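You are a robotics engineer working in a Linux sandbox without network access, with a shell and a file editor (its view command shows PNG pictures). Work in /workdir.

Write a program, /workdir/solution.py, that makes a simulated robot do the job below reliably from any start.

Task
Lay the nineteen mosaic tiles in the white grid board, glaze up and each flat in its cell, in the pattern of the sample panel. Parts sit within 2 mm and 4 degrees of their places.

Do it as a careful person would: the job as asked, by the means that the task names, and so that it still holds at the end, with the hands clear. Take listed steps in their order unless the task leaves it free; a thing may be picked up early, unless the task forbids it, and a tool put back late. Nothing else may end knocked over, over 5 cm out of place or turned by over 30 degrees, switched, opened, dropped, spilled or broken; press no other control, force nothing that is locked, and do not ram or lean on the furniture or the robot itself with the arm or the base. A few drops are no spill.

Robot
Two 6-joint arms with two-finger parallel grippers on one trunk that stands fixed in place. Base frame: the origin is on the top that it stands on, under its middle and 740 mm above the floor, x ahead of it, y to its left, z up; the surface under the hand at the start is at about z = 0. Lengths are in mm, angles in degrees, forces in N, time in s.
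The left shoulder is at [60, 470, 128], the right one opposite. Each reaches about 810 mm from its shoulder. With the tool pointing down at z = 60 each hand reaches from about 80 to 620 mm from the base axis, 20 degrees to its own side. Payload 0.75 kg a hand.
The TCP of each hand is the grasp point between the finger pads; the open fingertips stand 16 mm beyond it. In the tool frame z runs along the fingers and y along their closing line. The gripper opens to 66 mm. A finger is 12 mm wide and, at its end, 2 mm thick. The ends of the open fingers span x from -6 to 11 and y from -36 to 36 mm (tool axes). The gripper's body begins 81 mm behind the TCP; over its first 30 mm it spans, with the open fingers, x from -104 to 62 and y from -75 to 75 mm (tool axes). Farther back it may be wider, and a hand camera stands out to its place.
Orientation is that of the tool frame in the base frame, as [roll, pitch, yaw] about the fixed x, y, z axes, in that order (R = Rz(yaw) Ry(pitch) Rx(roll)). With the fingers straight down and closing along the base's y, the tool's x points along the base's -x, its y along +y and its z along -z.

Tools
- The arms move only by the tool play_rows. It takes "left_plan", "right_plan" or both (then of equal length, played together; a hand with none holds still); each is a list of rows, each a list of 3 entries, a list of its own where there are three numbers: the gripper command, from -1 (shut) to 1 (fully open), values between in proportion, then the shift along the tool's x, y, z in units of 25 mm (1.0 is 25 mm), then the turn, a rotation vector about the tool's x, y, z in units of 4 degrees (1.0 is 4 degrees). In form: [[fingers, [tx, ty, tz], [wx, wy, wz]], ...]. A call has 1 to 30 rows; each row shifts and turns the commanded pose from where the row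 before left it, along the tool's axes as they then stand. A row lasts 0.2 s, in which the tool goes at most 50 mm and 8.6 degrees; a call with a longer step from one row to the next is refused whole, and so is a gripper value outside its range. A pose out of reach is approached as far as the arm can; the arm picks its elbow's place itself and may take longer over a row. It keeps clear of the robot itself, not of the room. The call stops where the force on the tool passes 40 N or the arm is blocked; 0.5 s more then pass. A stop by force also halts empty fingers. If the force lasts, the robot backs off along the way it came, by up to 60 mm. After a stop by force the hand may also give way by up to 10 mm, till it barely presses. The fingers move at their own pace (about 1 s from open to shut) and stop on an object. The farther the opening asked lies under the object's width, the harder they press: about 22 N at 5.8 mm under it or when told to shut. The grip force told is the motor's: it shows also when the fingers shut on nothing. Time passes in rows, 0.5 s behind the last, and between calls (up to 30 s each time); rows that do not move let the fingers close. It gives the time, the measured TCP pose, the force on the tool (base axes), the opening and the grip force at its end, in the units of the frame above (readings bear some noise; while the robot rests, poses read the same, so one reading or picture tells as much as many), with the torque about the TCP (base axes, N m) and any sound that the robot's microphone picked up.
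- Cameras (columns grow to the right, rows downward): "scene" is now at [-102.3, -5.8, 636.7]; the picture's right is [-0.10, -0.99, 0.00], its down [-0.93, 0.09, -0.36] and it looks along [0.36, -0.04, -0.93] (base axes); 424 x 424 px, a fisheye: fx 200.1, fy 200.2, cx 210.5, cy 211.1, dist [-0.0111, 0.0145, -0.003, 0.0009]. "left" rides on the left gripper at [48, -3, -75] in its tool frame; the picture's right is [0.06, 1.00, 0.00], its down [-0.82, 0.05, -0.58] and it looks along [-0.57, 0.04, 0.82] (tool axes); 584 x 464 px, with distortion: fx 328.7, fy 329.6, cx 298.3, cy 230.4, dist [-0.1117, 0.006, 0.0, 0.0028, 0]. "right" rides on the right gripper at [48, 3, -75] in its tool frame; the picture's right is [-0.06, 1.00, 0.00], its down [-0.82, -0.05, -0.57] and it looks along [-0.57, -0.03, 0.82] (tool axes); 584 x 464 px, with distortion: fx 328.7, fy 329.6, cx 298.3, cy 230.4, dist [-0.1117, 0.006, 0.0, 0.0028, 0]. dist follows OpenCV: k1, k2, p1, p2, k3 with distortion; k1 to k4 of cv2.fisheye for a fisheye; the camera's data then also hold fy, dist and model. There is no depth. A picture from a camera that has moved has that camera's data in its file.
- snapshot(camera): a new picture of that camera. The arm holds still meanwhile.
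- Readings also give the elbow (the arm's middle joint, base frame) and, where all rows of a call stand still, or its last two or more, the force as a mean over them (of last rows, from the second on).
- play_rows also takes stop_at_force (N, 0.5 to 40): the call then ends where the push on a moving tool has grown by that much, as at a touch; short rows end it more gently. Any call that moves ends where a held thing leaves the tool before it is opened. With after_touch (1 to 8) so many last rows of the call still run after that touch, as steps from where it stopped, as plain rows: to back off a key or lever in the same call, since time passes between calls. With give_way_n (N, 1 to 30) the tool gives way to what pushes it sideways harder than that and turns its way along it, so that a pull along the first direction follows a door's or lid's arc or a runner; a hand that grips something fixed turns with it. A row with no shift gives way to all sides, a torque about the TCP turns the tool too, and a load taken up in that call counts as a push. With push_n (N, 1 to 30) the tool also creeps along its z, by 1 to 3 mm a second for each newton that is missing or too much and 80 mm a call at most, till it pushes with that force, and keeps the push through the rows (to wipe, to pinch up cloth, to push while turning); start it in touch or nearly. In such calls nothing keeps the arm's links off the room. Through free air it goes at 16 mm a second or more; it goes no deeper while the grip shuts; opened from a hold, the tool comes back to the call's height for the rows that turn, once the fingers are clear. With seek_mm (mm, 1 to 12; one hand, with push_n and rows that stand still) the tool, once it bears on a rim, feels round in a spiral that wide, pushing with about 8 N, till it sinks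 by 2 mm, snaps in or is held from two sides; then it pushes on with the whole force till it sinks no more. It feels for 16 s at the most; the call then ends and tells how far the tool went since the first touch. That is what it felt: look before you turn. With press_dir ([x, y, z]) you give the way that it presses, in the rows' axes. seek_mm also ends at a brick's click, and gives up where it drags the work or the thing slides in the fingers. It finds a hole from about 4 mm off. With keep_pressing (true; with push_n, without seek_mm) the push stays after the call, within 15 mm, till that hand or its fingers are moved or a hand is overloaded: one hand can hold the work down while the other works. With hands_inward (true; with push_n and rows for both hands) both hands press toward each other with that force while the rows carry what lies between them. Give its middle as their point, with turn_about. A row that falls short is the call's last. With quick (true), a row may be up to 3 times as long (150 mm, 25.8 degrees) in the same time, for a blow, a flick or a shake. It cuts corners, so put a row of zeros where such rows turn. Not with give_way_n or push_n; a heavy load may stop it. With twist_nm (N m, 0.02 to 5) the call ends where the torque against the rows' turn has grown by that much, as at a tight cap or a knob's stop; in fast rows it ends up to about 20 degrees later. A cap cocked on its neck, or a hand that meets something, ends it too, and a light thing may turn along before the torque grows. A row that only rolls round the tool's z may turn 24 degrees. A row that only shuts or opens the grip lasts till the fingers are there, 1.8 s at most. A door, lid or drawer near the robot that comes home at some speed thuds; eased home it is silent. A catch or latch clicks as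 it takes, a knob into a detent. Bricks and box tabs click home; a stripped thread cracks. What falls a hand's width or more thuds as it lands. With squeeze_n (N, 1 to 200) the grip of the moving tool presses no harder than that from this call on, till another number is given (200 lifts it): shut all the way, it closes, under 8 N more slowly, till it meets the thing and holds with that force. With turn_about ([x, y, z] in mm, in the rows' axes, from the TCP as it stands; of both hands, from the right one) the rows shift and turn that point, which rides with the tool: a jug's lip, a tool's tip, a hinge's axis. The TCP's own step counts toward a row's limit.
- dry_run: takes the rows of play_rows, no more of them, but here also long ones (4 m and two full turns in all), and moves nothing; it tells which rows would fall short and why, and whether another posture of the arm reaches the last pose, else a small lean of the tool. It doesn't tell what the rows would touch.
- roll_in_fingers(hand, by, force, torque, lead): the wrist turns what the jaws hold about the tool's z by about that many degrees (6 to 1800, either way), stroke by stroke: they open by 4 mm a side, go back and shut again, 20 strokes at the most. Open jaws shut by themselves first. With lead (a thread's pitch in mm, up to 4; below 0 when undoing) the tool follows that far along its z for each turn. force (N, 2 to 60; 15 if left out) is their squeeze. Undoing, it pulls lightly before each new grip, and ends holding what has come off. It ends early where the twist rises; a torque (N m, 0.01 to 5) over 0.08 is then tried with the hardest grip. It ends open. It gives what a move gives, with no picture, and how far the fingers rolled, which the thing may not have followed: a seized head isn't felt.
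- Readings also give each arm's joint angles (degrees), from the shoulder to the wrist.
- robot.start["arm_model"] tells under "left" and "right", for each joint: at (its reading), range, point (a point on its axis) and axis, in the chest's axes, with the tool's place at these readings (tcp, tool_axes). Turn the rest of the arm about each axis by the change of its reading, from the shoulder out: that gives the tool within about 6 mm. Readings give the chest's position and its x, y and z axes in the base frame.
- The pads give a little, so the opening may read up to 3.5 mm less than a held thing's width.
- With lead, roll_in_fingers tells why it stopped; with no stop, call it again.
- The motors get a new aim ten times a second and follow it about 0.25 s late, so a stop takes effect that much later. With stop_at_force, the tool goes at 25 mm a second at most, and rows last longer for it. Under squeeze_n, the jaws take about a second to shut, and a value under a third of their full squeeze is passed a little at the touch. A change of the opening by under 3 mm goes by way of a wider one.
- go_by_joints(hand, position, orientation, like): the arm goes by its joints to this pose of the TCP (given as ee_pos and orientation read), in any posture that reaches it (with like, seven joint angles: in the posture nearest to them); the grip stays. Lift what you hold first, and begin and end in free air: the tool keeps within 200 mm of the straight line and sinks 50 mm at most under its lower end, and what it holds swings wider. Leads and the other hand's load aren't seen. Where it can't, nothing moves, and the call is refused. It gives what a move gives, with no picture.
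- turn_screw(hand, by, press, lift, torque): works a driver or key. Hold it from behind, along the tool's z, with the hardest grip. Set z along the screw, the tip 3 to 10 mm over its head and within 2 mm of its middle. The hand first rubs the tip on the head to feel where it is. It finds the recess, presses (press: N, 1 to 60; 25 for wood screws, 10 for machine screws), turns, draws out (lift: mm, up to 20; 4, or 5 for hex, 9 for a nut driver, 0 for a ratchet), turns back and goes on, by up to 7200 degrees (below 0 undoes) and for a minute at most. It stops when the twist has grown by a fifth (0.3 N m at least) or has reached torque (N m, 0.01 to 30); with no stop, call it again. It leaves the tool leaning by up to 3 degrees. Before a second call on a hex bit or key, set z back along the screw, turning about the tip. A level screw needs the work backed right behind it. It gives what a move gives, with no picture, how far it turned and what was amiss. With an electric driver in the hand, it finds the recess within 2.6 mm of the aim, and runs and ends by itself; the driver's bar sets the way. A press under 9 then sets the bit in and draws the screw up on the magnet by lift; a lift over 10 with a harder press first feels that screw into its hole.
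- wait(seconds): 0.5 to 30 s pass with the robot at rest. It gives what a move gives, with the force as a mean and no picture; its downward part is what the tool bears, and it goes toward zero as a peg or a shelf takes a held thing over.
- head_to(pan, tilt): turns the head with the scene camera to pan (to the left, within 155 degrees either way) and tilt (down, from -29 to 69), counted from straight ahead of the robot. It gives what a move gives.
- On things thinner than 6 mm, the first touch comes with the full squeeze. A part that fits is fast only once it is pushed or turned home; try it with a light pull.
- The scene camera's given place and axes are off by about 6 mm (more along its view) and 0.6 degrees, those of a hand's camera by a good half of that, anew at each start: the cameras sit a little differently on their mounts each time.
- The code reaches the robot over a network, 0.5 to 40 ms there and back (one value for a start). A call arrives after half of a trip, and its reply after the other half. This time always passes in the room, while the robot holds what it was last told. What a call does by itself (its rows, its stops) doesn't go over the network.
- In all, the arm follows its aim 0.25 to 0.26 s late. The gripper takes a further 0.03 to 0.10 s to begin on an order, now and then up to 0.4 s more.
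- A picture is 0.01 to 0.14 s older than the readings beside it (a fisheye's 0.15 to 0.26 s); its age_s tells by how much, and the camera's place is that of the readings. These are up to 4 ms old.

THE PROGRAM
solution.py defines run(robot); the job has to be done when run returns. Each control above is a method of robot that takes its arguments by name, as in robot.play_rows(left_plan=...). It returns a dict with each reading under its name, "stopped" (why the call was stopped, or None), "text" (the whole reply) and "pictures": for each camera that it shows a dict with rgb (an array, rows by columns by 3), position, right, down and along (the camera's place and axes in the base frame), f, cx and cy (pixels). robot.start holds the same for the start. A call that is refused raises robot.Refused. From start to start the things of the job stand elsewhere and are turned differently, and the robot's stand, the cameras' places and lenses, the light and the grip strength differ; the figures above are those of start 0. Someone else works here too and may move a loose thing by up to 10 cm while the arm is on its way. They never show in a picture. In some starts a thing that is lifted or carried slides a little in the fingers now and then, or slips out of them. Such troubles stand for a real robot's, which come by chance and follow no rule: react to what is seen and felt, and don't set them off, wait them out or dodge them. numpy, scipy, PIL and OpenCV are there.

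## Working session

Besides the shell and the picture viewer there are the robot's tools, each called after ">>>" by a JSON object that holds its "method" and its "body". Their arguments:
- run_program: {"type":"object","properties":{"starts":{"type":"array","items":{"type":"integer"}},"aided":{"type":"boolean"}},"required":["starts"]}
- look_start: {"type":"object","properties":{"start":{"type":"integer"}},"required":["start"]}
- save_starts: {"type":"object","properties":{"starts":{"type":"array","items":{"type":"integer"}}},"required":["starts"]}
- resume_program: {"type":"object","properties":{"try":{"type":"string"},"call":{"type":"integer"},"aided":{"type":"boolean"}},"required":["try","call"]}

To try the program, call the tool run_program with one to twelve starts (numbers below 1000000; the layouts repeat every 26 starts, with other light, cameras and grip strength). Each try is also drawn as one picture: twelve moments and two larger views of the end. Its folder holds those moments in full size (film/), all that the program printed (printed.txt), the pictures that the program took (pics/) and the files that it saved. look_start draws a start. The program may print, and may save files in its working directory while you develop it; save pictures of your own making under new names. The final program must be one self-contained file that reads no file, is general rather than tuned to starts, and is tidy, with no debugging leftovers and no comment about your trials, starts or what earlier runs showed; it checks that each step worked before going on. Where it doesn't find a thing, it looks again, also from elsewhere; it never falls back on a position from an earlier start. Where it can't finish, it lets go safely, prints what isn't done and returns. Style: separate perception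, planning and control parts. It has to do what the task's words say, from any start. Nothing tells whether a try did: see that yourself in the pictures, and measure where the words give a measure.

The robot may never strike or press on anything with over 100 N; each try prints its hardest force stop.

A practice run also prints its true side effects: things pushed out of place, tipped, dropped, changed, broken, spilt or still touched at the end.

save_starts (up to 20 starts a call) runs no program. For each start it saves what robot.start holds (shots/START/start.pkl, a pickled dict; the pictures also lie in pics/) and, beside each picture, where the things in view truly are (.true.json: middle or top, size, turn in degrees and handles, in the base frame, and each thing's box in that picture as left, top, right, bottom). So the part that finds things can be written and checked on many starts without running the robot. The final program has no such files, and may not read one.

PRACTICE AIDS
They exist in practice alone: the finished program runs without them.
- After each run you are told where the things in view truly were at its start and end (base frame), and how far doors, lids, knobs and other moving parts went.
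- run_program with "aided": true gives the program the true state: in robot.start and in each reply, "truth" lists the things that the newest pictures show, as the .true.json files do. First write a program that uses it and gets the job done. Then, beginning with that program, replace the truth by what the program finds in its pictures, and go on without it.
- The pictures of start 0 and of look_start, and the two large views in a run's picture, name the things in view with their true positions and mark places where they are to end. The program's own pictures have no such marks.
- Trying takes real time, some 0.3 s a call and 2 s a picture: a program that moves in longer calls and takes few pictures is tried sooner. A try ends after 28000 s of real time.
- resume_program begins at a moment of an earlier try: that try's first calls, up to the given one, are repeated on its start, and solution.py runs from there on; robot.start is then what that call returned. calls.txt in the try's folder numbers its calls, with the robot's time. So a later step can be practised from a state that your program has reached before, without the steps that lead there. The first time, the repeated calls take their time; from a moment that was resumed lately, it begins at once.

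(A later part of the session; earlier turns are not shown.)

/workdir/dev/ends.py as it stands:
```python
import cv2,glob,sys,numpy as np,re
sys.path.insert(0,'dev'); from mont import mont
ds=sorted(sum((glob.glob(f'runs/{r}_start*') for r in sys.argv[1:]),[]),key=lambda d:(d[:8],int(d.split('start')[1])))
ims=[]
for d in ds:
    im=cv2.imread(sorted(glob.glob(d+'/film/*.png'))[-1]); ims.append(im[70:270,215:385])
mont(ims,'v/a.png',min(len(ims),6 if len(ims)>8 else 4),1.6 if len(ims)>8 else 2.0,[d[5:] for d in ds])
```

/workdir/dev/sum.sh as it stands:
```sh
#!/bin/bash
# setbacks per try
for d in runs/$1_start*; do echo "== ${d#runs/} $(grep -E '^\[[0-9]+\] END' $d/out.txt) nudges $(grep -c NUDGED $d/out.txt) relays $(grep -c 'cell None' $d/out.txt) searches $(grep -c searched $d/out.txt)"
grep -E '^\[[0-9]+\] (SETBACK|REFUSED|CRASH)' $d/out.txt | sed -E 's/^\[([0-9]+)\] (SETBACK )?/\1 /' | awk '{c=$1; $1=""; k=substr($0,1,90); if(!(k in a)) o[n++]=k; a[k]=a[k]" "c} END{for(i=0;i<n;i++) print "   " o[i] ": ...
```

View /workdir/v/b.png

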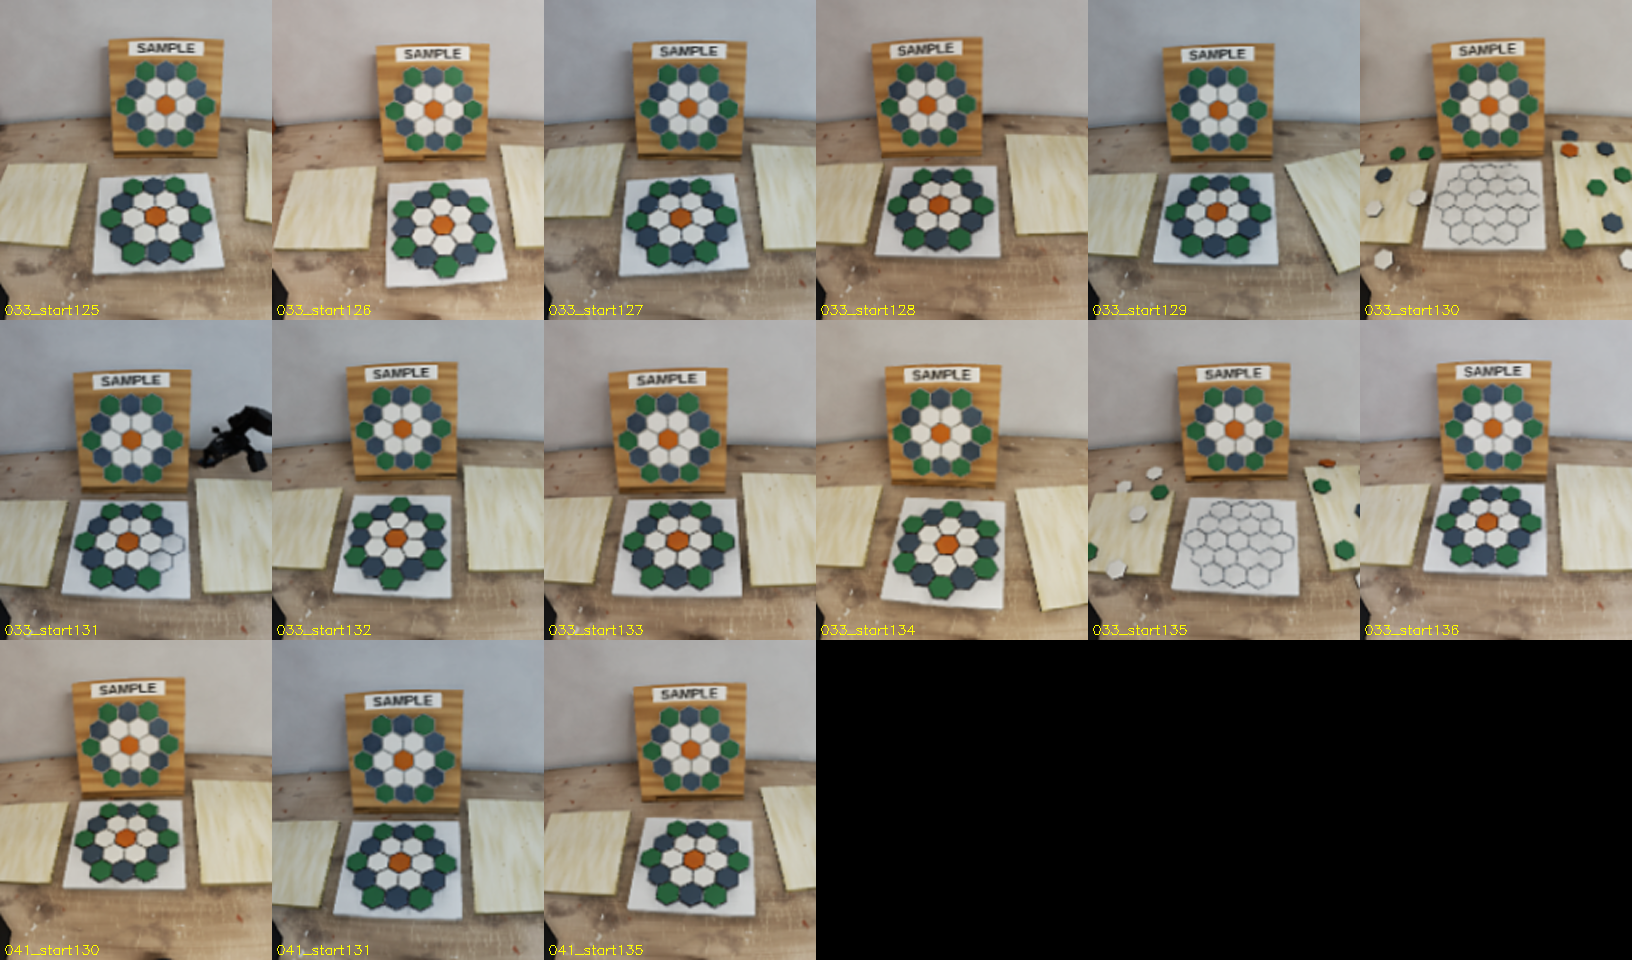

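View /workdir/v/a.png

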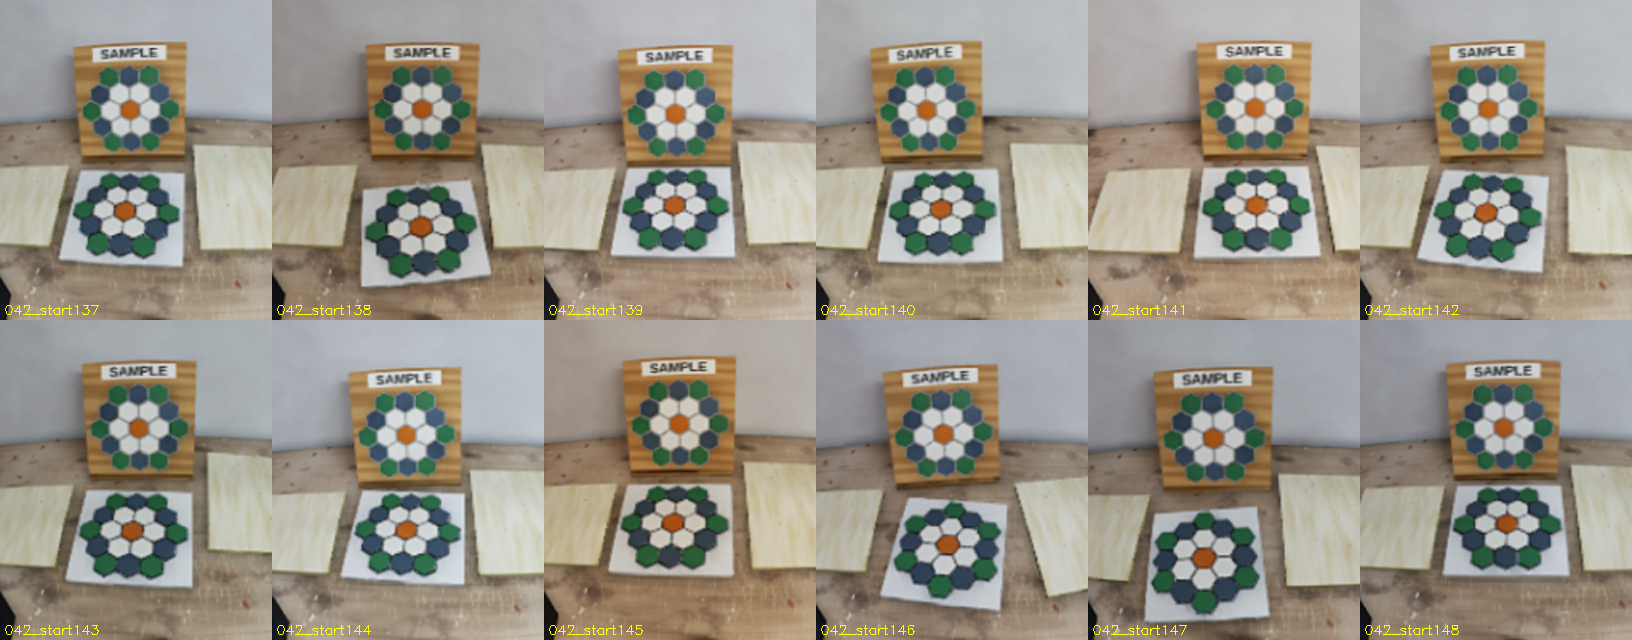

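>>> {"method": "run_program", "body": {"starts": [149,150,151,152,153,154,155,156,157,158,159,160]}}

```text
start 149: the program ran to its end; ended at 1041 s after 625 calls; force stops 0; side effects: none; picture: runs/043_start149/film.png
truly, at the start (base frame, mm): grid board middle [363.0, 46.0, 10.0], turned -90.0 degrees; mosaic tile middle [366.0, -270.0, 20.0], turned -104.0 degrees; mosaic tile middle [537.0, 501.0, 5.0], turned 2.0 degrees; mosaic tile middle [421.0, 346.0, 20.0], turned -44.0 degrees; mosaic tile middle [587.0, -334.0, 20.0], turned -94.0 degrees; mosaic tile middle [410.0, 533.0, 5.0], turned -99.0 degrees; mosaic tile middle [316.0, 316.0, 20.0], turned -64.0 degrees; mosaic tile middle [189.0, -261.0, 5.0], turned -153.0 degrees; mosaic tile middle [501.0, -445.0, 5.0], turned -50.0 degrees; mosaic tile middle [267.0, 547.0, 5.0], turned 66.0 degrees; mosaic tile middle [605.0, -236.0, 15.0], turned 106.0 degrees; mosaic tile middle [581.0, 321.0, 5.0], turned -149.0 degrees; mosaic tile middle [211.0, -156.0, 13.0], turned 96.0 degrees; mosaic tile middle [283.0, -461.0, 5.0], turned 17.0 degrees; mosaic tile middle [620.0, -153.0, 5.0], turned 177.0 degrees; mosaic tile middle [399.0, 449.0, 20.0], turned -12.0 degrees
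truly, at the end (base frame, mm): grid board middle [363.0, 46.0, 10.0], turned -90.0 degrees; mosaic tile middle [267.0, -8.0, 21.0], turned -150.0 degrees; mosaic tile middle [315.0, 129.0, 21.0], turned 31.0 degrees; mosaic tile middle [363.0, 157.0, 21.0], turned -150.0 degrees; mosaic tile middle [459.0, 46.0, 21.0], turned 31.0 degrees; mosaic tile middle [315.0, 74.0, 21.0], turned -90.0 degrees; mosaic tile middle [410.0, 19.0, 21.0], turned 150.0 degrees; mosaic tile middle [316.0, -37.0, 21.0], turned 90.0 degrees; mosaic tile middle [363.0, -64.0, 21.0], turned -149.0 degrees; mosaic tile middle [363.0, 101.0, 21.0], turned 30.0 degrees; mosaic tile middle [363.0, 47.0, 21.0], turned 150.0 degrees; mosaic tile middle [315.0, 19.0, 21.0], turned 90.0 degrees; mosaic tile middle [459.0, 102.0, 21.0], turned 150.0 degrees; mosaic tile middle [411.0, -36.0, 21.0], turned -30.0 degrees; mosaic tile middle [363.0, -8.0, 21.0], turned -150.0 degrees; mosaic tile middle [410.0, 74.0, 21.0], turned -30.0 degrees
All 19 tiles lie flat in their cells.

start 150: the program ran to its end; ended at 984 s after 619 calls; force stops 0; side effects: none; picture: runs/043_start150/film.png
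truly, at the start (base frame, mm): grid board middle [253.0, 114.0, 10.0], turned 175.0 degrees; mosaic tile middle [273.0, -286.0, 20.0], turned -94.0 degrees; mosaic tile middle [540.0, 384.0, 5.0], turned -89.0 degrees; mosaic tile middle [459.0, 379.0, 20.0], turned -17.0 degrees; mosaic tile middle [231.0, -130.0, 19.0], turned -102.0 degrees; mosaic tile middle [553.0, 525.0, 5.0], turned 6.0 degrees; mosaic tile middle [334.0, 337.0, 20.0], turned 121.0 degrees; mosaic tile middle [375.0, -285.0, 20.0], turned -8.0 degrees; mosaic tile middle [273.0, -400.0, 5.0], turned -178.0 degrees; mosaic tile middle [207.0, 561.0, 5.0], turned -96.0 degrees; mosaic tile middle [565.0, -218.0, 20.0], turned 175.0 degrees; mosaic tile middle [331.0, 604.0, 5.0], turned -170.0 degrees; mosaic tile middle [204.0, -211.0, 5.0], turned 179.0 degrees; mosaic tile middle [453.0, -345.0, 20.0], turned 177.0 degrees; mosaic tile middle [487.0, -247.0, 20.0], turned -67.0 degrees; mosaic tile middle [241.0, 474.0, 20.0], turned 121.0 degrees
truly, at the end (base frame, mm): grid board middle [253.0, 114.0, 10.0], turned 175.0 degrees; mosaic tile middle [189.0, 24.0, 21.0], turned -5.0 degrees; mosaic tile middle [176.0, 169.0, 21.0], turned 115.0 degrees; mosaic tile middle [207.0, 215.0, 21.0], turned 114.0 degrees; mosaic tile middle [340.0, 155.0, 21.0], turned 175.0 degrees; mosaic tile middle [285.0, 159.0, 21.0], turned 175.0 degrees; mosaic tile middle [307.0, 109.0, 21.0], turned 55.0 degrees; mosaic tile middle [331.0, 59.0, 21.0], turned 174.0 degrees; mosaic tile middle [299.0, 14.0, 21.0], turned 114.0 degrees; mosaic tile middle [220.0, 69.0, 21.0], turned 175.0 degrees; mosaic tile middle [253.0, 115.0, 21.0], turned -126.0 degrees; mosaic tile middle [230.0, 165.0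, 21.0], turned 175.0 degrees; mosaic tile middle [363.0, 104.0, 21.0], turned -65.0 degrees; mosaic tile middle [244.0, 19.0, 21.0], turned 174.0 degrees; mosaic tile middle [276.0, 65.0, 21.0], turned -5.0 degrees; mosaic tile middle [198.0, 119.0, 21.0], turned 114.0 degrees
All 19 tiles lie flat in their cells.

start 151: the program ran to its end; ended at 965 s after 616 calls; force stops 0; side effects: none; picture: runs/043_start151/film.png
truly, at the start (base frame, mm): grid board middle [322.0, 20.0, 10.0], turned -87.0 degrees; mosaic tile middle [296.0, -418.0, 20.0], turned -12.0 degrees; mosaic tile middle [366.0, -223.0, 20.0], turned 170.0 degrees; mosaic tile middle [186.0, 289.0, 5.0], turned 66.0 degrees; mosaic tile middle [569.0, 212.0, 5.0], turned -77.0 degrees; mosaic tile middle [269.0, -267.0, 5.0], turned 129.0 degrees; mosaic tile middle [538.0, -292.0, 20.0], turned 22.0 degrees; mosaic tile middle [429.0, 441.0, 20.0], turned -44.0 degrees; mosaic tile middle [436.0, -245.0, 20.0], turned 165.0 degrees; mosaic tile middle [461.0, 247.0, 20.0], turned -53.0 degrees; mosaic tile middle [434.0, -367.0, 20.0], turned -77.0 degrees; mosaic tile middle [575.0, -511.0, 20.0], turned -80.0 degrees; mosaic tile middle [436.0, -545.0, 5.0], turned 36.0 degrees; mosaic tile middle [216.0, 473.0, 5.0], turned 15.0 degrees; mosaic tile middle [344.0, -349.0, 20.0], turned -105.0 degrees; mosaic tile middle [372.0, 260.0, 20.0], turned 28.0 degrees
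truly, at the end (base frame, mm): grid board middle [322.0, 20.0, 10.0], turned -87.0 degrees; mosaic tile middle [230.0, -41.0, 21.0], turned 33.0 degrees; mosaic tile middle [365.0, 105.0, 21.0], turned -147.0 degrees; mosaic tile middle [415.0, 81.0, 21.0], turned 94.0 degrees; mosaic tile middle [418.0, 26.0, 21.0], turned -87.0 degrees; mosaic tile middle [368.0, 51.0, 21.0], turned 33.0 degrees; mosaic tile middle [371.0, -5.0, 21.0], turned 33.0 degrees; mosaic tile middle [227.0, 14.0, 21.0], turned -146.0 degrees; mosaic tile middle [223.0, 69.0, 21.0], turned -148.0 degrees; mosaic tile middle [319.0, 76.0, 21.0], turned -27.0 degrees; mosaic tile middle [323.0, 20.0, 21.0], turned -27.0 degrees; mosaic tile middle [273.0, 45.0, 21.0], turned -87.0 degrees; mosaic tile middle [421.0, -30.0, 21.0], turned 154.0 degrees; mosaic tile middle [280.0, -65.0, 21.0], turned 154.0 degrees; mosaic tile middle [325.0, -35.0, 21.0], turned 34.0 degrees; mosaic tile middle [276.0, -10.0, 21.0], turned -26.0 degrees
All 19 tiles lie flat in their cells.

start 152: the program ran to its end; ended at 1076 s after 640 calls; force stops 0; side effects: none; picture: runs/043_start152/film.png
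truly, at the start (base frame, mm): grid board middle [292.0, -10.0, 10.0], turned -176.0 degrees; mosaic tile middle [206.0, -404.0, 5.0], turned 53.0 degrees; mosaic tile middle [524.0, 223.0, 13.0], turned 13.0 degrees; mosaic tile middle [358.0, 502.0, 5.0], turned 179.0 degrees; mosaic tile middle [185.0, -302.0, 5.0], turned 106.0 degrees; mosaic tile middle [450.0, 429.0, 20.0], turned -69.0 degrees; mosaic tile middle [185.0, 371.0, 5.0], turned -142.0 degrees; mosaic tile middle [558.0, -367.0, 20.0], turned 71.0 degrees; mosaic tile middle [334.0, -413.0, 20.0], turned 67.0 degrees; mosaic tile middle [365.0, 300.0, 20.0], turned -70.0 degrees; mosaic tile middle [581.0, -218.0, 20.0], turned 172.0 degrees; mosaic tile middle [251.0, 196.0, 20.0], turned 79.0 degrees; mosaic tile middle [258.0, -222.0, 20.0], turned -75.0 degrees; mosaic tile middle [340.0, -513.0, 5.0], turned 81.0 degrees; mosaic tile middle [434.0, -339.0, 20.0], turned 133.0 degrees; mosaic tile middle [549.0, 398.0, 5.0], turned -79.0 degrees
truly, at the end (base frame, mm): grid board middle [292.0, -10.0, 10.0], turned -176.0 degrees; mosaic tile middle [243.0, -109.0, 21.0], turned -176.0 degrees; mosaic tile middle [298.0, -106.0, 21.0], turned 64.0 degrees; mosaic tile middle [340.0, 89.0, 21.0], turned -116.0 degrees; mosaic tile middle [213.0, -64.0, 21.0], turned 124.0 degrees; mosaic tile middle [317.0, 39.0, 21.0], turned -116.0 degrees; mosaic tile middle [268.0, -60.0, 21.0], turned -56.0 degrees; mosaic tile middle [206.0, 31.0, 21.0], turned -176.0 degrees; mosaic tile middle [181.0, -18.0, 21.0], turned -176.0 degrees; mosaic tile middle [347.0, -7.0, 21.0], turned 2.0 degrees; mosaic tile middle [291.0, -10.0, 21.0], turned -56.0 degrees; mosaic tile middle [237.0, -14.0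, 21.0], turned -56.0 degrees; mosaic tile middle [403.0, -2.0, 21.0], turned 124.0 degrees; mosaic tile middle [379.0, -52.0, 21.0], turned 124.0 degrees; mosaic tile middle [323.0, -56.0, 21.0], turned -177.0 degrees; mosaic tile middle [261.0, 36.0, 21.0], turned -116.0 degrees
All 19 tiles lie flat in their cells.

start 153: the program ran to its end; ended at 1088 s after 670 calls; force stops 0; side effects: none; picture: runs/043_start153/film.png
truly, at the start (base frame, mm): grid board middle [317.0, 60.0, 10.0], turned -85.0 degrees; mosaic tile middle [289.0, -352.0, 20.0], turned -71.0 degrees; mosaic tile middle [570.0, 426.0, 20.0], turned -119.0 degrees; mosaic tile middle [604.0, 299.0, 18.0], turned 126.0 degrees; mosaic tile middle [491.0, -307.0, 20.0], turned 160.0 degrees; mosaic tile middle [187.0, 372.0, 5.0], turned -177.0 degrees; mosaic tile middle [368.0, 308.0, 20.0], turned 103.0 degrees; mosaic tile middle [385.0, -302.0, 20.0], turned -152.0 degrees; mosaic tile middle [192.0, -374.0, 5.0], turned -136.0 degrees; mosaic tile middle [480.0, 388.0, 20.0], turned 13.0 degrees; mosaic tile middle [623.0, -212.0, 5.0], turned -74.0 degrees; mosaic tile middle [332.0, 526.0, 17.0], turned -24.0 degrees; mosaic tile middle [378.0, -182.0, 20.0], turned -171.0 degrees; mosaic tile middle [455.0, -448.0, 5.0], turned -61.0 degrees; mosaic tile middle [358.0, -460.0, 5.0], turned -35.0 degrees; mosaic tile middle [512.0, 566.0, 5.0], turned 133.0 degrees
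truly, at the end (base frame, mm): grid board middle [317.0, 60.0, 10.0], turned -85.0 degrees; mosaic tile middle [417.0, 12.0, 21.0], turned 95.0 degrees; mosaic tile middle [263.0, 138.0, 21.0], turned 34.0 degrees; mosaic tile middle [325.0, -50.0, 21.0], turned 94.0 degrees; mosaic tile middle [371.0, -18.0, 21.0], turned -26.0 degrees; mosaic tile middle [366.0, 37.0, 21.0], turned -145.0 degrees; mosaic tile middle [267.0, 84.0, 21.0], turned -145.0 degrees; mosaic tile middle [412.0, 68.0, 21.0], turned -26.0 degrees; mosaic tile middle [226.0, -2.0, 21.0], turned -26.0 degrees; mosaic tile middle [362.0, 92.0, 21.0], turned -146.0 degrees; mosaic tile middle [317.0, 60.0, 21.0], turned -26.0 degrees; mosaic tile middle [272.0, 30.0, 21.0], turned -26.0 degrees; mosaic tile middle [408.0, 123.0, 21.0], turned -146.0 degrees; mosaic tile middle [276.0, -26.0, 21.0], turned -86.0 degrees; mosaic tile middle [321.0, 5.0, 21.0], turned -25.0 degrees; mosaic tile middle [313.0, 115.0, 21.0], turned 155.0 degrees
All 19 tiles lie flat in their cells.

start 154: the program ran to its end; ended at 1024 s after 656 calls; force stops 1, the hardest at 42 N; side effects: none; picture: runs/043_start154/film.png
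truly, at the start (base frame, mm): grid board middle [345.0, 100.0, 10.0], turned -90.0 degrees; mosaic tile middle [249.0, -310.0, 14.0], turned 42.0 degrees; mosaic tile middle [219.0, 507.0, 14.0], turned -120.0 degrees; mosaic tile middle [448.0, -168.0, 20.0], turned 68.0 degrees; mosaic tile middle [285.0, 427.0, 20.0], turned -177.0 degrees; mosaic tile middle [563.0, -128.0, 20.0], turned 41.0 degrees; mosaic tile middle [574.0, -323.0, 20.0], turned 105.0 degrees; mosaic tile middle [188.0, 375.0, 5.0], turned 144.0 degrees; mosaic tile middle [313.0, -220.0, 20.0], turned -105.0 degrees; mosaic tile middle [409.0, 322.0, 20.0], turned 150.0 degrees; mosaic tile middle [193.0, -130.0, 5.0], turned -89.0 degrees; mosaic tile middle [470.0, -322.0, 20.0], turned -122.0 degrees; mosaic tile middle [552.0, -226.0, 20.0], turned 60.0 degrees; mosaic tile middle [317.0, -121.0, 20.0], turned 156.0 degrees; mosaic tile middle [275.0, -408.0, 5.0], turned -71.0 degrees; firing batt middle [446.0, -221.0, 8.0], turned -89.0 degrees
truly, at the end (base frame, mm): grid board middle [345.0, 100.0, 10.0], turned -90.0 degrees; mosaic tile middle [441.0, 44.0, 21.0], turned -90.0 degrees; mosaic tile middle [440.0, 99.0, 21.0], turned -30.0 degrees; mosaic tile middle [346.0, 210.0, 21.0], turned 90.0 degrees; mosaic tile middle [250.0, 100.0, 21.0], turned 90.0 degrees; mosaic tile middle [393.0, 128.0, 21.0], turned 149.0 degrees; mosaic tile middle [298.0, 127.0, 21.0], turned 90.0 degrees; mosaic tile middle [392.0, 17.0, 21.0], turned 30.0 degrees; mosaic tile middle [249.0, 45.0, 21.0], turned 150.0 degrees; mosaic tile middle [393.0, 73.0, 21.0], turned 150.0 degrees; mosaic tile middle [345.0, 100.0, 21.0], turned 30.0 degrees; mosaic tile middle [297.0, 73.0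, 21.0], turned 30.0 degrees; mosaic tile middle [441.0, 155.0, 21.0], turned 90.0 degrees; mosaic tile middle [297.0, 17.0, 21.0], turned -30.0 degrees; mosaic tile middle [345.0, 45.0, 21.0], turned 90.0 degrees; mosaic tile middle [346.0, 155.0, 21.0], turned -90.0 degrees
All 19 tiles lie flat in their cells.

start 155: the program ran to its end; ended at 1077 s after 637 calls; force stops 0; side effects: none; picture: runs/043_start155/film.png
truly, at the start (base frame, mm): grid board middle [344.0, 89.0, 10.0], turned -90.0 degrees; mosaic tile middle [282.0, -458.0, 18.0], turned 172.0 degrees; mosaic tile middle [259.0, 401.0, 20.0], turned 84.0 degrees; mosaic tile middle [390.0, -166.0, 20.0], turned 128.0 degrees; mosaic tile middle [183.0, 315.0, 5.0], turned -99.0 degrees; mosaic tile middle [521.0, -215.0, 20.0], turned -76.0 degrees; mosaic tile middle [410.0, -418.0, 18.0], turned -143.0 degrees; mosaic tile middle [193.0, 518.0, 13.0], turned 15.0 degrees; mosaic tile middle [524.0, -130.0, 20.0], turned -125.0 degrees; mosaic tile middle [218.0, -205.0, 20.0], turned -120.0 degrees; mosaic tile middle [490.0, -333.0, 20.0], turned -88.0 degrees; mosaic tile middle [570.0, -278.0, 20.0], turned -167.0 degrees; mosaic tile middle [365.0, 408.0, 20.0], turned -106.0 degrees; mosaic tile middle [235.0, -369.0, 20.0], turned -50.0 degrees; mosaic tile middle [324.0, 300.0, 20.0], turned -124.0 degrees; mosaic tile middle [559.0, 432.0, 5.0], turned -140.0 degrees
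truly, at the end (base frame, mm): grid board middle [344.0, 89.0, 10.0], turned -90.0 degrees; mosaic tile middle [345.0, -22.0, 21.0], turned 90.0 degrees; mosaic tile middle [295.0, 171.0, 21.0], turned 150.0 degrees; mosaic tile middle [440.0, 145.0, 21.0], turned -30.0 degrees; mosaic tile middle [440.0, 89.0, 21.0], turned -90.0 degrees; mosaic tile middle [344.0, 144.0, 21.0], turned 30.0 degrees; mosaic tile middle [392.0, 62.0, 21.0], turned -150.0 degrees; mosaic tile middle [248.0, 88.0, 21.0], turned 30.0 degrees; mosaic tile middle [249.0, 33.0, 21.0], turned -150.0 degrees; mosaic tile middle [345.0, 34.0, 21.0], turned -150.0 degrees; mosaic tile middle [345.0, 89.0, 21.0], turned -150.0 degrees; mosaic tile middle [391.0, 117.0, 21.0], turned 90.0 degrees; mosaic tile middle [440.0, 34.0, 21.0], turned -30.0 degrees; mosaic tile middle [393.0, 7.0, 21.0], turned 90.0 degrees; mosaic tile middle [297.0, 62.0, 21.0], turned -30.0 degrees; mosaic tile middle [296.0, 117.0, 21.0], turned -30.0 degrees
All 19 tiles lie flat in their cells.

start 156: the program ran to its end; ended at 1063 s after 660 calls; force stops 0; side effects: none; picture: runs/043_start156/film.png
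truly, at the start (base frame, mm): grid board middle [363.0, 96.0, 10.0], turned -90.0 degrees; mosaic tile middle [450.0, -285.0, 20.0], turned 26.0 degrees; mosaic tile middle [556.0, 303.0, 5.0], turned -69.0 degrees; mosaic tile middle [554.0, -252.0, 20.0], turned -143.0 degrees; mosaic tile middle [372.0, 287.0, 20.0], turned -94.0 degrees; mosaic tile middle [290.0, -226.0, 20.0], turned -149.0 degrees; mosaic tile middle [419.0, -381.0, 14.0], turned -134.0 degrees; mosaic tile middle [543.0, 554.0, 5.0], turned 43.0 degrees; mosaic tile middle [544.0, -139.0, 20.0], turned -98.0 degrees; mosaic tile middle [191.0, 350.0, 5.0], turned -136.0 degrees; mosaic tile middle [247.0, -123.0, 20.0], turned -176.0 degrees; mosaic tile middle [624.0, -150.0, 5.0], turned -161.0 degrees; mosaic tile middle [193.0, -259.0, 5.0], turned -139.0 degrees; mosaic tile middle [303.0, -403.0, 5.0], turned -36.0 degrees; mosaic tile middle [560.0, 405.0, 5.0], turned -10.0 degrees; mosaic tile middle [457.0, 418.0, 20.0], turned -97.0 degrees
truly, at the end (base frame, mm): grid board middle [363.0, 96.0, 10.0], turned -90.0 degrees; mosaic tile middle [267.0, 41.0, 21.0], turned 31.0 degrees; mosaic tile middle [411.0, 179.0, 21.0], turned 90.0 degrees; mosaic tile middle [267.0, 151.0, 21.0], turned 90.0 degrees; mosaic tile middle [267.0, 96.0, 21.0], turned -30.0 degrees; mosaic tile middle [315.0, 124.0, 21.0], turned 90.0 degrees; mosaic tile middle [316.0, 69.0, 21.0], turned -90.0 degrees; mosaic tile middle [459.0, 97.0, 21.0], turned -30.0 degrees; mosaic tile middle [363.0, -14.0, 21.0], turned 150.0 degrees; mosaic tile middle [363.0, 151.0, 21.0], turned 90.0 degrees; mosaic tile middle [363.0, 96.0, 21.0], turned -150.0 degrees; mosaic tile middle [410.0, 69.0,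 21.0], turned -150.0 degrees; mosaic tile middle [459.0, 151.0, 21.0], turned -90.0 degrees; mosaic tile middle [315.0, 14.0, 21.0], turned 150.0 degrees; mosaic tile middle [363.0, 41.0, 21.0], turned -30.0 degrees; mosaic tile middle [410.0, 124.0, 21.0], turned -30.0 degrees
All 19 tiles lie flat in their cells.

start 157: the program ran to its end; ended at 1016 s after 619 calls; force stops 0; side effects: none; picture: runs/043_start157/film.png
truly, at the start (base frame, mm): grid board middle [313.0, 93.0, 10.0], turned -90.0 degrees; mosaic tile middle [455.0, -371.0, 14.0], turned 79.0 degrees; mosaic tile middle [275.0, 569.0, 15.0], turned -116.0 degrees; mosaic tile middle [485.0, 435.0, 5.0], turned -10.0 degrees; mosaic tile middle [189.0, -108.0, 20.0], turned 76.0 degrees; mosaic tile middle [259.0, 410.0, 20.0], turned -121.0 degrees; mosaic tile middle [385.0, 297.0, 20.0], turned 28.0 degrees; mosaic tile middle [286.0, -407.0, 5.0], turned -95.0 degrees; mosaic tile middle [271.0, -131.0, 20.0], turned 16.0 degrees; mosaic tile middle [489.0, 350.0, 5.0], turned -114.0 degrees; mosaic tile middle [541.0, -249.0, 20.0], turned 143.0 degrees; mosaic tile middle [150.0, 336.0, 5.0], turned -47.0 degrees; mosaic tile middle [142.0, -293.0, 5.0], turned 86.0 degrees; mosaic tile middle [561.0, -114.0, 14.0], turned -171.0 degrees; mosaic tile middle [415.0, -260.0, 20.0], turned -153.0 degrees; mosaic tile middle [181.0, 577.0, 13.0], turned 77.0 degrees
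truly, at the end (base frame, mm): grid board middle [313.0, 93.0, 10.0], turned -90.0 degrees; mosaic tile middle [312.0, -18.0, 21.0], turned -30.0 degrees; mosaic tile middle [361.0, 176.0, 21.0], turned -90.0 degrees; mosaic tile middle [409.0, 148.0, 21.0], turned -90.0 degrees; mosaic tile middle [265.0, 175.0, 21.0], turned 30.0 degrees; mosaic tile middle [313.0, 148.0, 21.0], turned 150.0 degrees; mosaic tile middle [361.0, 121.0, 21.0], turned -30.0 degrees; mosaic tile middle [361.0, 9.0, 21.0], turned -150.0 degrees; mosaic tile middle [409.0, 37.0, 21.0], turned 30.0 degrees; mosaic tile middle [265.0, 120.0, 21.0], turned 150.0 degrees; mosaic tile middle [313.0, 93.0, 21.0], turned -30.0 degrees; mosaic tile middle [313.0, 38.0, 21.0], turned -30.0 degrees; mosaic tile middle [217.0, 37.0, 21.0], turned 151.0 degrees; mosaic tile middle [265.0, 10.0, 21.0], turned -89.0 degrees; mosaic tile middle [265.0, 66.0, 21.0], turned 150.0 degrees; mosaic tile middle [361.0, 65.0, 21.0], turned 30.0 degrees
All 19 tiles lie flat in their cells.

start 158: the program ran to its end; ended at 1023 s after 649 calls; force stops 0; side effects: none; picture: runs/043_start158/film.png
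truly, at the start (base frame, mm): grid board middle [319.0, 104.0, 10.0], turned -2.0 degrees; mosaic tile middle [216.0, -299.0, 15.0], turned -122.0 degrees; mosaic tile middle [457.0, 505.0, 20.0], turned -90.0 degrees; mosaic tile middle [521.0, 312.0, 14.0], turned -60.0 degrees; mosaic tile middle [394.0, -135.0, 20.0], turned -54.0 degrees; mosaic tile middle [370.0, 478.0, 20.0], turned 140.0 degrees; mosaic tile middle [283.0, 331.0, 20.0], turned -93.0 degrees; mosaic tile middle [365.0, -234.0, 20.0], turned -147.0 degrees; mosaic tile middle [358.0, -382.0, 5.0], turned 50.0 degrees; mosaic tile middle [283.0, 418.0, 20.0], turned -96.0 degrees; mosaic tile middle [199.0, -134.0, 5.0], turned 112.0 degrees; mosaic tile middle [194.0, 521.0, 5.0], turned 164.0 degrees; mosaic tile middle [549.0, -120.0, 20.0], turned 165.0 degrees; mosaic tile middle [283.0, -115.0, 20.0], turned 84.0 degrees; mosaic tile middle [564.0, -239.0, 20.0], turned -165.0 degrees; mosaic tile middle [405.0, 595.0, 5.0], turned 27.0 degrees
truly, at the end (base frame, mm): grid board middle [319.0, 104.0, 10.0], turned -2.0 degrees; mosaic tile middle [429.0, 101.0, 21.0], turned 58.0 degrees; mosaic tile middle [322.0, 200.0, 21.0], turned -62.0 degrees; mosaic tile middle [378.0, 198.0, 21.0], turned 178.0 degrees; mosaic tile middle [234.0, 59.0, 21.0], turned -2.0 degrees; mosaic tile middle [348.0, 150.0, 21.0], turned -122.0 degrees; mosaic tile middle [374.0, 102.0, 21.0], turned 178.0 degrees; mosaic tile middle [401.0, 54.0, 21.0], turned -122.0 degrees; mosaic tile middle [208.0, 108.0, 21.0], turned -122.0 degrees; mosaic tile middle [264.0, 106.0, 21.0], turned -122.0 degrees; mosaic tile middle [319.0, 104.0, 21.0], turned -62.0 degrees; mosaic tile middle [344.0,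 55.0, 21.0], turned 58.0 degrees; mosaic tile middle [260.0, 11.0, 21.0], turned 178.0 degrees; mosaic tile middle [403.0, 150.0, 21.0], turned 118.0 degrees; mosaic tile middle [289.0, 58.0, 21.0], turned 178.0 degrees; mosaic tile middle [293.0, 153.0, 21.0], turned 118.0 degrees
All 19 tiles lie flat in their cells.

start 159: the program ran to its end; ended at 1010 s after 620 calls; force stops 0; side effects: none; picture: runs/043_start159/film.png
truly, at the start (base frame, mm): grid board middle [303.0, 81.0, 10.0], turned 91.0 degrees; mosaic tile middle [186.0, -360.0, 19.0], turned -130.0 degrees; mosaic tile middle [465.0, 526.0, 16.0], turned 118.0 degrees; mosaic tile middle [491.0, 329.0, 5.0], turned -157.0 degrees; mosaic tile middle [325.0, -139.0, 20.0], turned -97.0 degrees; mosaic tile middle [272.0, 304.0, 20.0], turned -175.0 degrees; mosaic tile middle [351.0, 498.0, 20.0], turned 168.0 degrees; mosaic tile middle [286.0, -221.0, 20.0], turned 133.0 degrees; mosaic tile middle [397.0, -396.0, 5.0], turned 57.0 degrees; mosaic tile middle [205.0, 426.0, 20.0], turned 27.0 degrees; mosaic tile middle [506.0, -341.0, 20.0], turned 177.0 degrees; mosaic tile middle [282.0, 594.0, 5.0], turned -168.0 degrees; mosaic tile middle [152.0, -149.0, 5.0], turned 27.0 degrees; mosaic tile middle [276.0, -308.0, 20.0], turned 91.0 degrees; mosaic tile middle [445.0, -252.0, 20.0], turned 121.0 degrees; mosaic tile middle [516.0, 416.0, 5.0], turned 18.0 degrees
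truly, at the end (base frame, mm): grid board middle [303.0, 81.0, 10.0], turned 91.0 degrees; mosaic tile middle [304.0, -29.0, 21.0], turned 30.0 degrees; mosaic tile middle [254.0, 164.0, 21.0], turned -29.0 degrees; mosaic tile middle [398.0, 137.0, 21.0], turned -89.0 degrees; mosaic tile middle [399.0, 82.0, 21.0], turned -149.0 degrees; mosaic tile middle [351.0, 54.0, 21.0], turned 151.0 degrees; mosaic tile middle [350.0, 109.0, 21.0], turned -149.0 degrees; mosaic tile middle [207.0, 80.0, 21.0], turned 90.0 degrees; mosaic tile middle [207.0, 25.0, 21.0], turned -90.0 degrees; mosaic tile middle [303.0, 26.0, 21.0], turned -29.0 degrees; mosaic tile middle [303.0, 81.0, 21.0], turned -29.0 degrees; mosaic tile middle [303.0, 136.0, 21.0], turned -149.0 degrees; mosaic tile middle [207.0, 135.0, 21.0], turned -89.0 degrees; mosaic tile middle [256.0, -3.0, 21.0], turned 150.0 degrees; mosaic tile middle [255.0, 52.0, 21.0], turned -149.0 degrees; mosaic tile middle [254.0, 108.0, 21.0], turned -150.0 degrees
All 19 tiles lie flat in their cells.

start 160: the program ran to its end; ended at 1142 s after 680 calls; force stops 0; side effects: none; picture: runs/043_start160/film.png
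truly, at the start (base frame, mm): grid board middle [295.0, 75.0, 10.0], turned 176.0 degrees; mosaic tile middle [253.0, -411.0, 16.0], turned -3.0 degrees; mosaic tile middle [555.0, 420.0, 5.0], turned 171.0 degrees; mosaic tile middle [494.0, 331.0, 20.0], turned 153.0 degrees; mosaic tile middle [446.0, -399.0, 14.0], turned 63.0 degrees; mosaic tile middle [281.0, 329.0, 20.0], turned 80.0 degrees; mosaic tile middle [394.0, 491.0, 20.0], turned -91.0 degrees; mosaic tile middle [278.0, -262.0, 20.0], turned -91.0 degrees; mosaic tile middle [459.0, -299.0, 20.0], turned 69.0 degrees; mosaic tile middle [197.0, 308.0, 5.0], turned -93.0 degrees; mosaic tile middle [488.0, -175.0, 20.0], turned -52.0 degrees; mosaic tile middle [502.0, 594.0, 5.0], turned 174.0 degrees; mosaic tile middle [149.0, -198.0, 20.0], turned 107.0 degrees; mosaic tile middle [353.0, -388.0, 20.0], turned -80.0 degrees; mosaic tile middle [352.0, -253.0, 20.0], turned -168.0 degrees; mosaic tile middle [377.0, 585.0, 5.0], turned -179.0 degrees
truly, at the end (base frame, mm): grid board middle [295.0, 75.0, 10.0], turned 176.0 degrees; mosaic tile middle [344.0, -24.0, 21.0], turned -4.0 degrees; mosaic tile middle [301.0, 170.0, 21.0], turned -3.0 degrees; mosaic tile middle [247.0, 173.0, 21.0], turned 56.0 degrees; mosaic tile middle [382.0, 117.0, 21.0], turned -124.0 degrees; mosaic tile middle [239.0, 79.0, 21.0], turned -64.0 degrees; mosaic tile middle [326.0, 120.0, 21.0], turned -5.0 degrees; mosaic tile middle [216.0, 128.0, 21.0], turned 56.0 degrees; mosaic tile middle [233.0, -16.0, 21.0], turned 176.0 degrees; mosaic tile middle [350.0, 71.0, 21.0], turned -64.0 degrees; mosaic tile middle [296.0, 75.0, 21.0], turned 116.0 degrees; mosaic tile middle [264.0, 29.0, 21.0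], turned 116.0 degrees; mosaic tile middle [405.0, 67.0, 21.0], turned -63.0 degrees; mosaic tile middle [209.0, 33.0, 21.0], turned 116.0 degrees; mosaic tile middle [319.0, 26.0, 21.0], turned -4.0 degrees; mosaic tile middle [271.0, 125.0, 21.0], turned -123.0 degrees
All 19 tiles lie flat in their cells.
```

```bash
cd /workdir && dev/sum.sh 043 | cut -c1-200; grep -c JOINTS runs/043*/out.txt | cut -d: -f2 | tr '\n' ' '; rm -f v/a.png; python3 dev/ends.py 043; df -h /workdir | tail -1
```

```text
== 043_start149 [625] END 19 897 s real 111 s cpu nudges 0 relays 0 searches 1
== 043_start150 [619] END 19 869 s real 112 s cpu nudges 0 relays 0 searches 1
== 043_start151 [616] END 19 886 s real 115 s cpu nudges 0 relays 0 searches 2
    a tile can't be made out from close by: 63
    a tile is no longer where it was: 135
== 043_start152 [640] END 19 928 s real 118 s cpu nudges 0 relays 0 searches 1
== 043_start153 [670] END 19 946 s real 122 s cpu nudges 0 relays 1 searches 1
== 043_start154 [656] END 19 917 s real 121 s cpu nudges 0 relays 0 searches 1
    lay: the left arm was stopped: stopped in row 7 (left hand): the held thing left the tool: 97
    the left arm was stopped: stopped in row 7 (left hand): the held thing left the tool; the: 97
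    the left arm was stopped: stopped in row 1 (left hand): the force on the tool passed its : 132
    lay: the left arm was stopped: stopped in row 9 (left hand): the held thing left the tool: 243
    the left arm was stopped: stopped in row 9 (left hand): the held thing left the tool; the: 243
== 043_start155 [637] END 19 980 s real 141 s cpu nudges 1 relays 0 searches 1
== 043_start156 [660] END 19 930 s real 115 s cpu nudges 0 relays 1 searches 1
    lay: the left arm was stopped: stopped in row 21 (left hand): the held thing left the too: 386
    the left arm was stopped: stopped in row 21 (left hand): the held thing left the tool; th: 386
    a tile is no longer where it was: 524
== 043_start157 [619] END 19 906 s real 120 s cpu nudges 0 relays 0 searches 2
    a tile can't be made out from close by: 97
    a tile is no longer where it was: 269
== 043_start158 [649] END 19 923 s real 121 s cpu nudges 0 relays 0 searches 1
== 043_start159 [620] END 19 895 s real 113 s cpu nudges 0 relays 0 searches 1
== 043_start160 [680] END 19 967 s real 133 s cpu nudges 0 relays 0 searches 2
    a tile is no longer where it was: 420
4 4 4 4 4 4 4 4 4 4 4 4 /dev/vda        252G   26G   56G  32% /
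```

View /workdir/v/a.png

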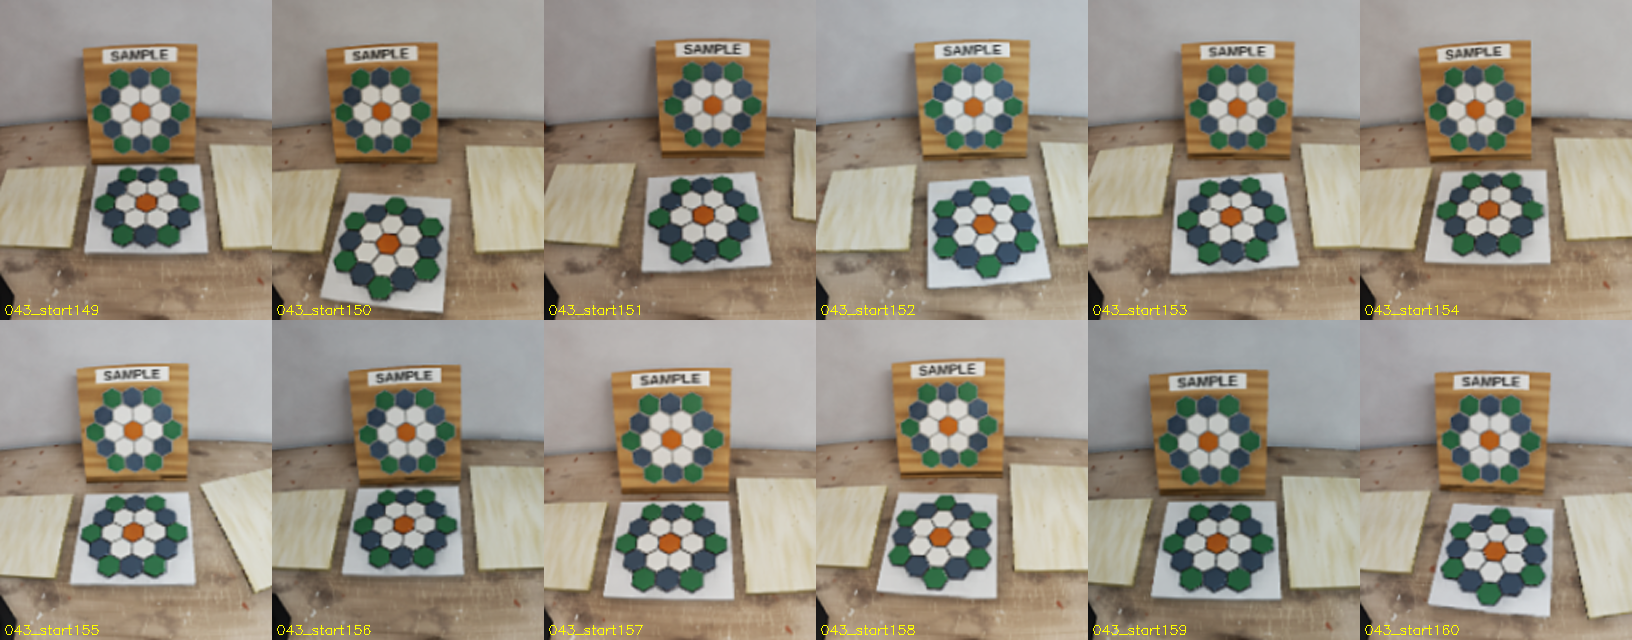

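```bash
cd /workdir && awk -F'[][]' '$2>=88 && $2<=150' runs/043_start154/out.txt | cut -c1-330 | grep -v "board fit\|  board \["; du -sh runs
```

```text
[88]   merit 0.95 0.95
[88] SEATING 18 green [-0.4  0.4 -0. ] [ 0.  -0.   0.2] 
[88] MOVE 1 left blue [428.5 476.5  17.8] tilt 0 grip 0 0.0 0 cell 15 cost -1.1
[90]   tile blue [425.5 477.7  22.5] 1 d 164 
[90]   aim 0.0 0.0 0 0 2
[92]   near [-0.2  0.6 -3.8] 0.7 [425.1 477.3  23.5]
[93]   down [-0.6 -0.4  0.8]
[93]   settled 0 0.63 [ 0.6  0.3 -0.8  0.  -0.7 -0.1]
[94]   opening 0 49.9
[95] TEXT left joints allow a turn about the tool's z of: [190.0, -150.0] | stopped in row 7 (left hand): the held thing left the tool; the commanded pose is now the measured one
[97] SETBACK lay: the left arm was stopped: stopped in row 7 (left hand): the held thing left the tool; the commanded pose is now the measured one
[97] SETBACK the left arm was stopped: stopped in row 7 (left hand): the held thing left the tool; the commanded pose is now the measured one
[98]   opening 66.0 66.0
[100]   tile white [560.2 483.8  10.3] 0 d 298 
[100]   tile blue [426.2 475.4  22. ] 0 d 241 
[100]   tile white [327.2 584.5  10.5] 0 d 289 
[100]   tile white [411.3 321.   24.7] 1 d 276 
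[100] MOVE 1 left blue [426.2 475.4  22. ] tilt 0 grip 0 0.0 0 cell 15 cost -1.1
[102]   tile blue [424.8 477.1  21.9] 10 d 169 
[102]   aim 0.5 0.3 0 0 0
[104]   near [-2.4  0.8 -2.6] 0.9 [425.8 476.4  24.1]
[105]   down [0.4 0.5 3.6]
[107]   settled 2 0.94 [-0.2 -0.5 -1.1 -0.   0.5  0. ]
[108]   opening 0 50.1
[110]   held fit 0.96 0.96 31
[110]   held tips [ 0.   0.5 -6.6] pitch -0.1 roll 0.1 yaw -0.1 w 50.1
[113]   held fit 0.89 0.89 31
[113]   held tips [ 0.   0.5 -6.6] pitch -0.1 roll 0.1 yaw -0.1 w 50.1
[113]   lay 0 [ 1.5 -2.7 32.8 -0.7 -0.1  0.1]
[116]   settled 2 0.67 [-0.   0.5  0.3  0.   0.1 -0. ]
[117]   held fit 0.58 0.58 31
[117]   held tips [ 0.   0.5 -6.6] pitch -0.1 roll 0.1 yaw -0.1 w 50.1
[117]   lay 1 [ 0.3 -0.5 -0.6  0.1 -0.   0.1]
[117] RELEASE [ 0.3 -0.5 -0.6  0.1 -0.   0.1]
[118]   opening 55.5 56.0
[124]   merit 0.85 0.85
[124] SEATING 15 blue [-0.1 -0.  -0. ] [-0.  -0.  -0.8] 
[124] MOVE 2 left blue [218.4 507.   15.6] tilt 21 grip 20 0.0 0 cell 17 cost 2.0
[126]   tile blue [219.9 508.8  18.2] 14 d 167 
[126]   aim 1.3 1.3 0 0 2
[128]   near [0.9 4.5 1.1] 12.6 [220.  507.3  16. ]
[129]   down [-0.6 -0.4  5.9]
[130] TEXT left joints allow a turn about the tool's z of: [70.0, -30.0] | stops so far: 1, the hardest at 42 N | stopped in row 1 (left hand): the force on the tool passed its limit at 42 N (the readings are from after the stop); the commanded pose is now the measured one
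[132] SETBACK the left arm was stopped: stopped in row 1 (left hand): the force on the tool passed its limit at 42 N (the readings are from after the stop); the commanded pose is now the measured one
[132] MOVE 2 left blue [ 322.  -115.8   15.1] tilt 0 grip -20 0.0 0 cell 17 cost 3.2
[135]   tile blue [ 316.8 -121.9   24.7] 2 d 165 
[135]   aim 1.3 1.3 0 0 1
[137]   near [ 1.3  0.2 -1.5] 0.6 [ 316.6 -121.1   25.2]
[138]   down [-0.6  0.   3.5]
[139]   settled 1 0.4 [ 0.3 -0.7  0.2  0.3 -0.  -0.1]
[140]   opening 0 50.0
[142]   held fit 0.96 0.96 30
[142]   held tips [-0.3  0.1 -7.3] pitch -20.7 roll 0.1 yaw -0.1 w 50.0
[144]   held fit 0.92 0.92 30
[144]   held tips [-0.3  0.1 -7.3] pitch -20.7 roll 0.1 yaw -0.1 w 50.0
[144]   lay 0 [ 1.3 -0.1 32.8 -0.4 -0.5  0.1]
[147]   settled 2 0.87 [-0.1 -0.3  1.2  0.2 -0.7  0.3]
[148]   held fit 0.93 0.93 30
[148]   held tips [-0.3  0.1 -7.3] pitch -20.7 roll 0.1 yaw -0.1 w 50.0
[148]   lay 1 [ 0.2  0.3 -1.4 -0.3  0.7 -0.5]
[148] RELEASE [ 0.2  0.3 -1.4 -0.3  0.7 -0.5]
[149]   opening 55.5 56.0
23G	runs
```

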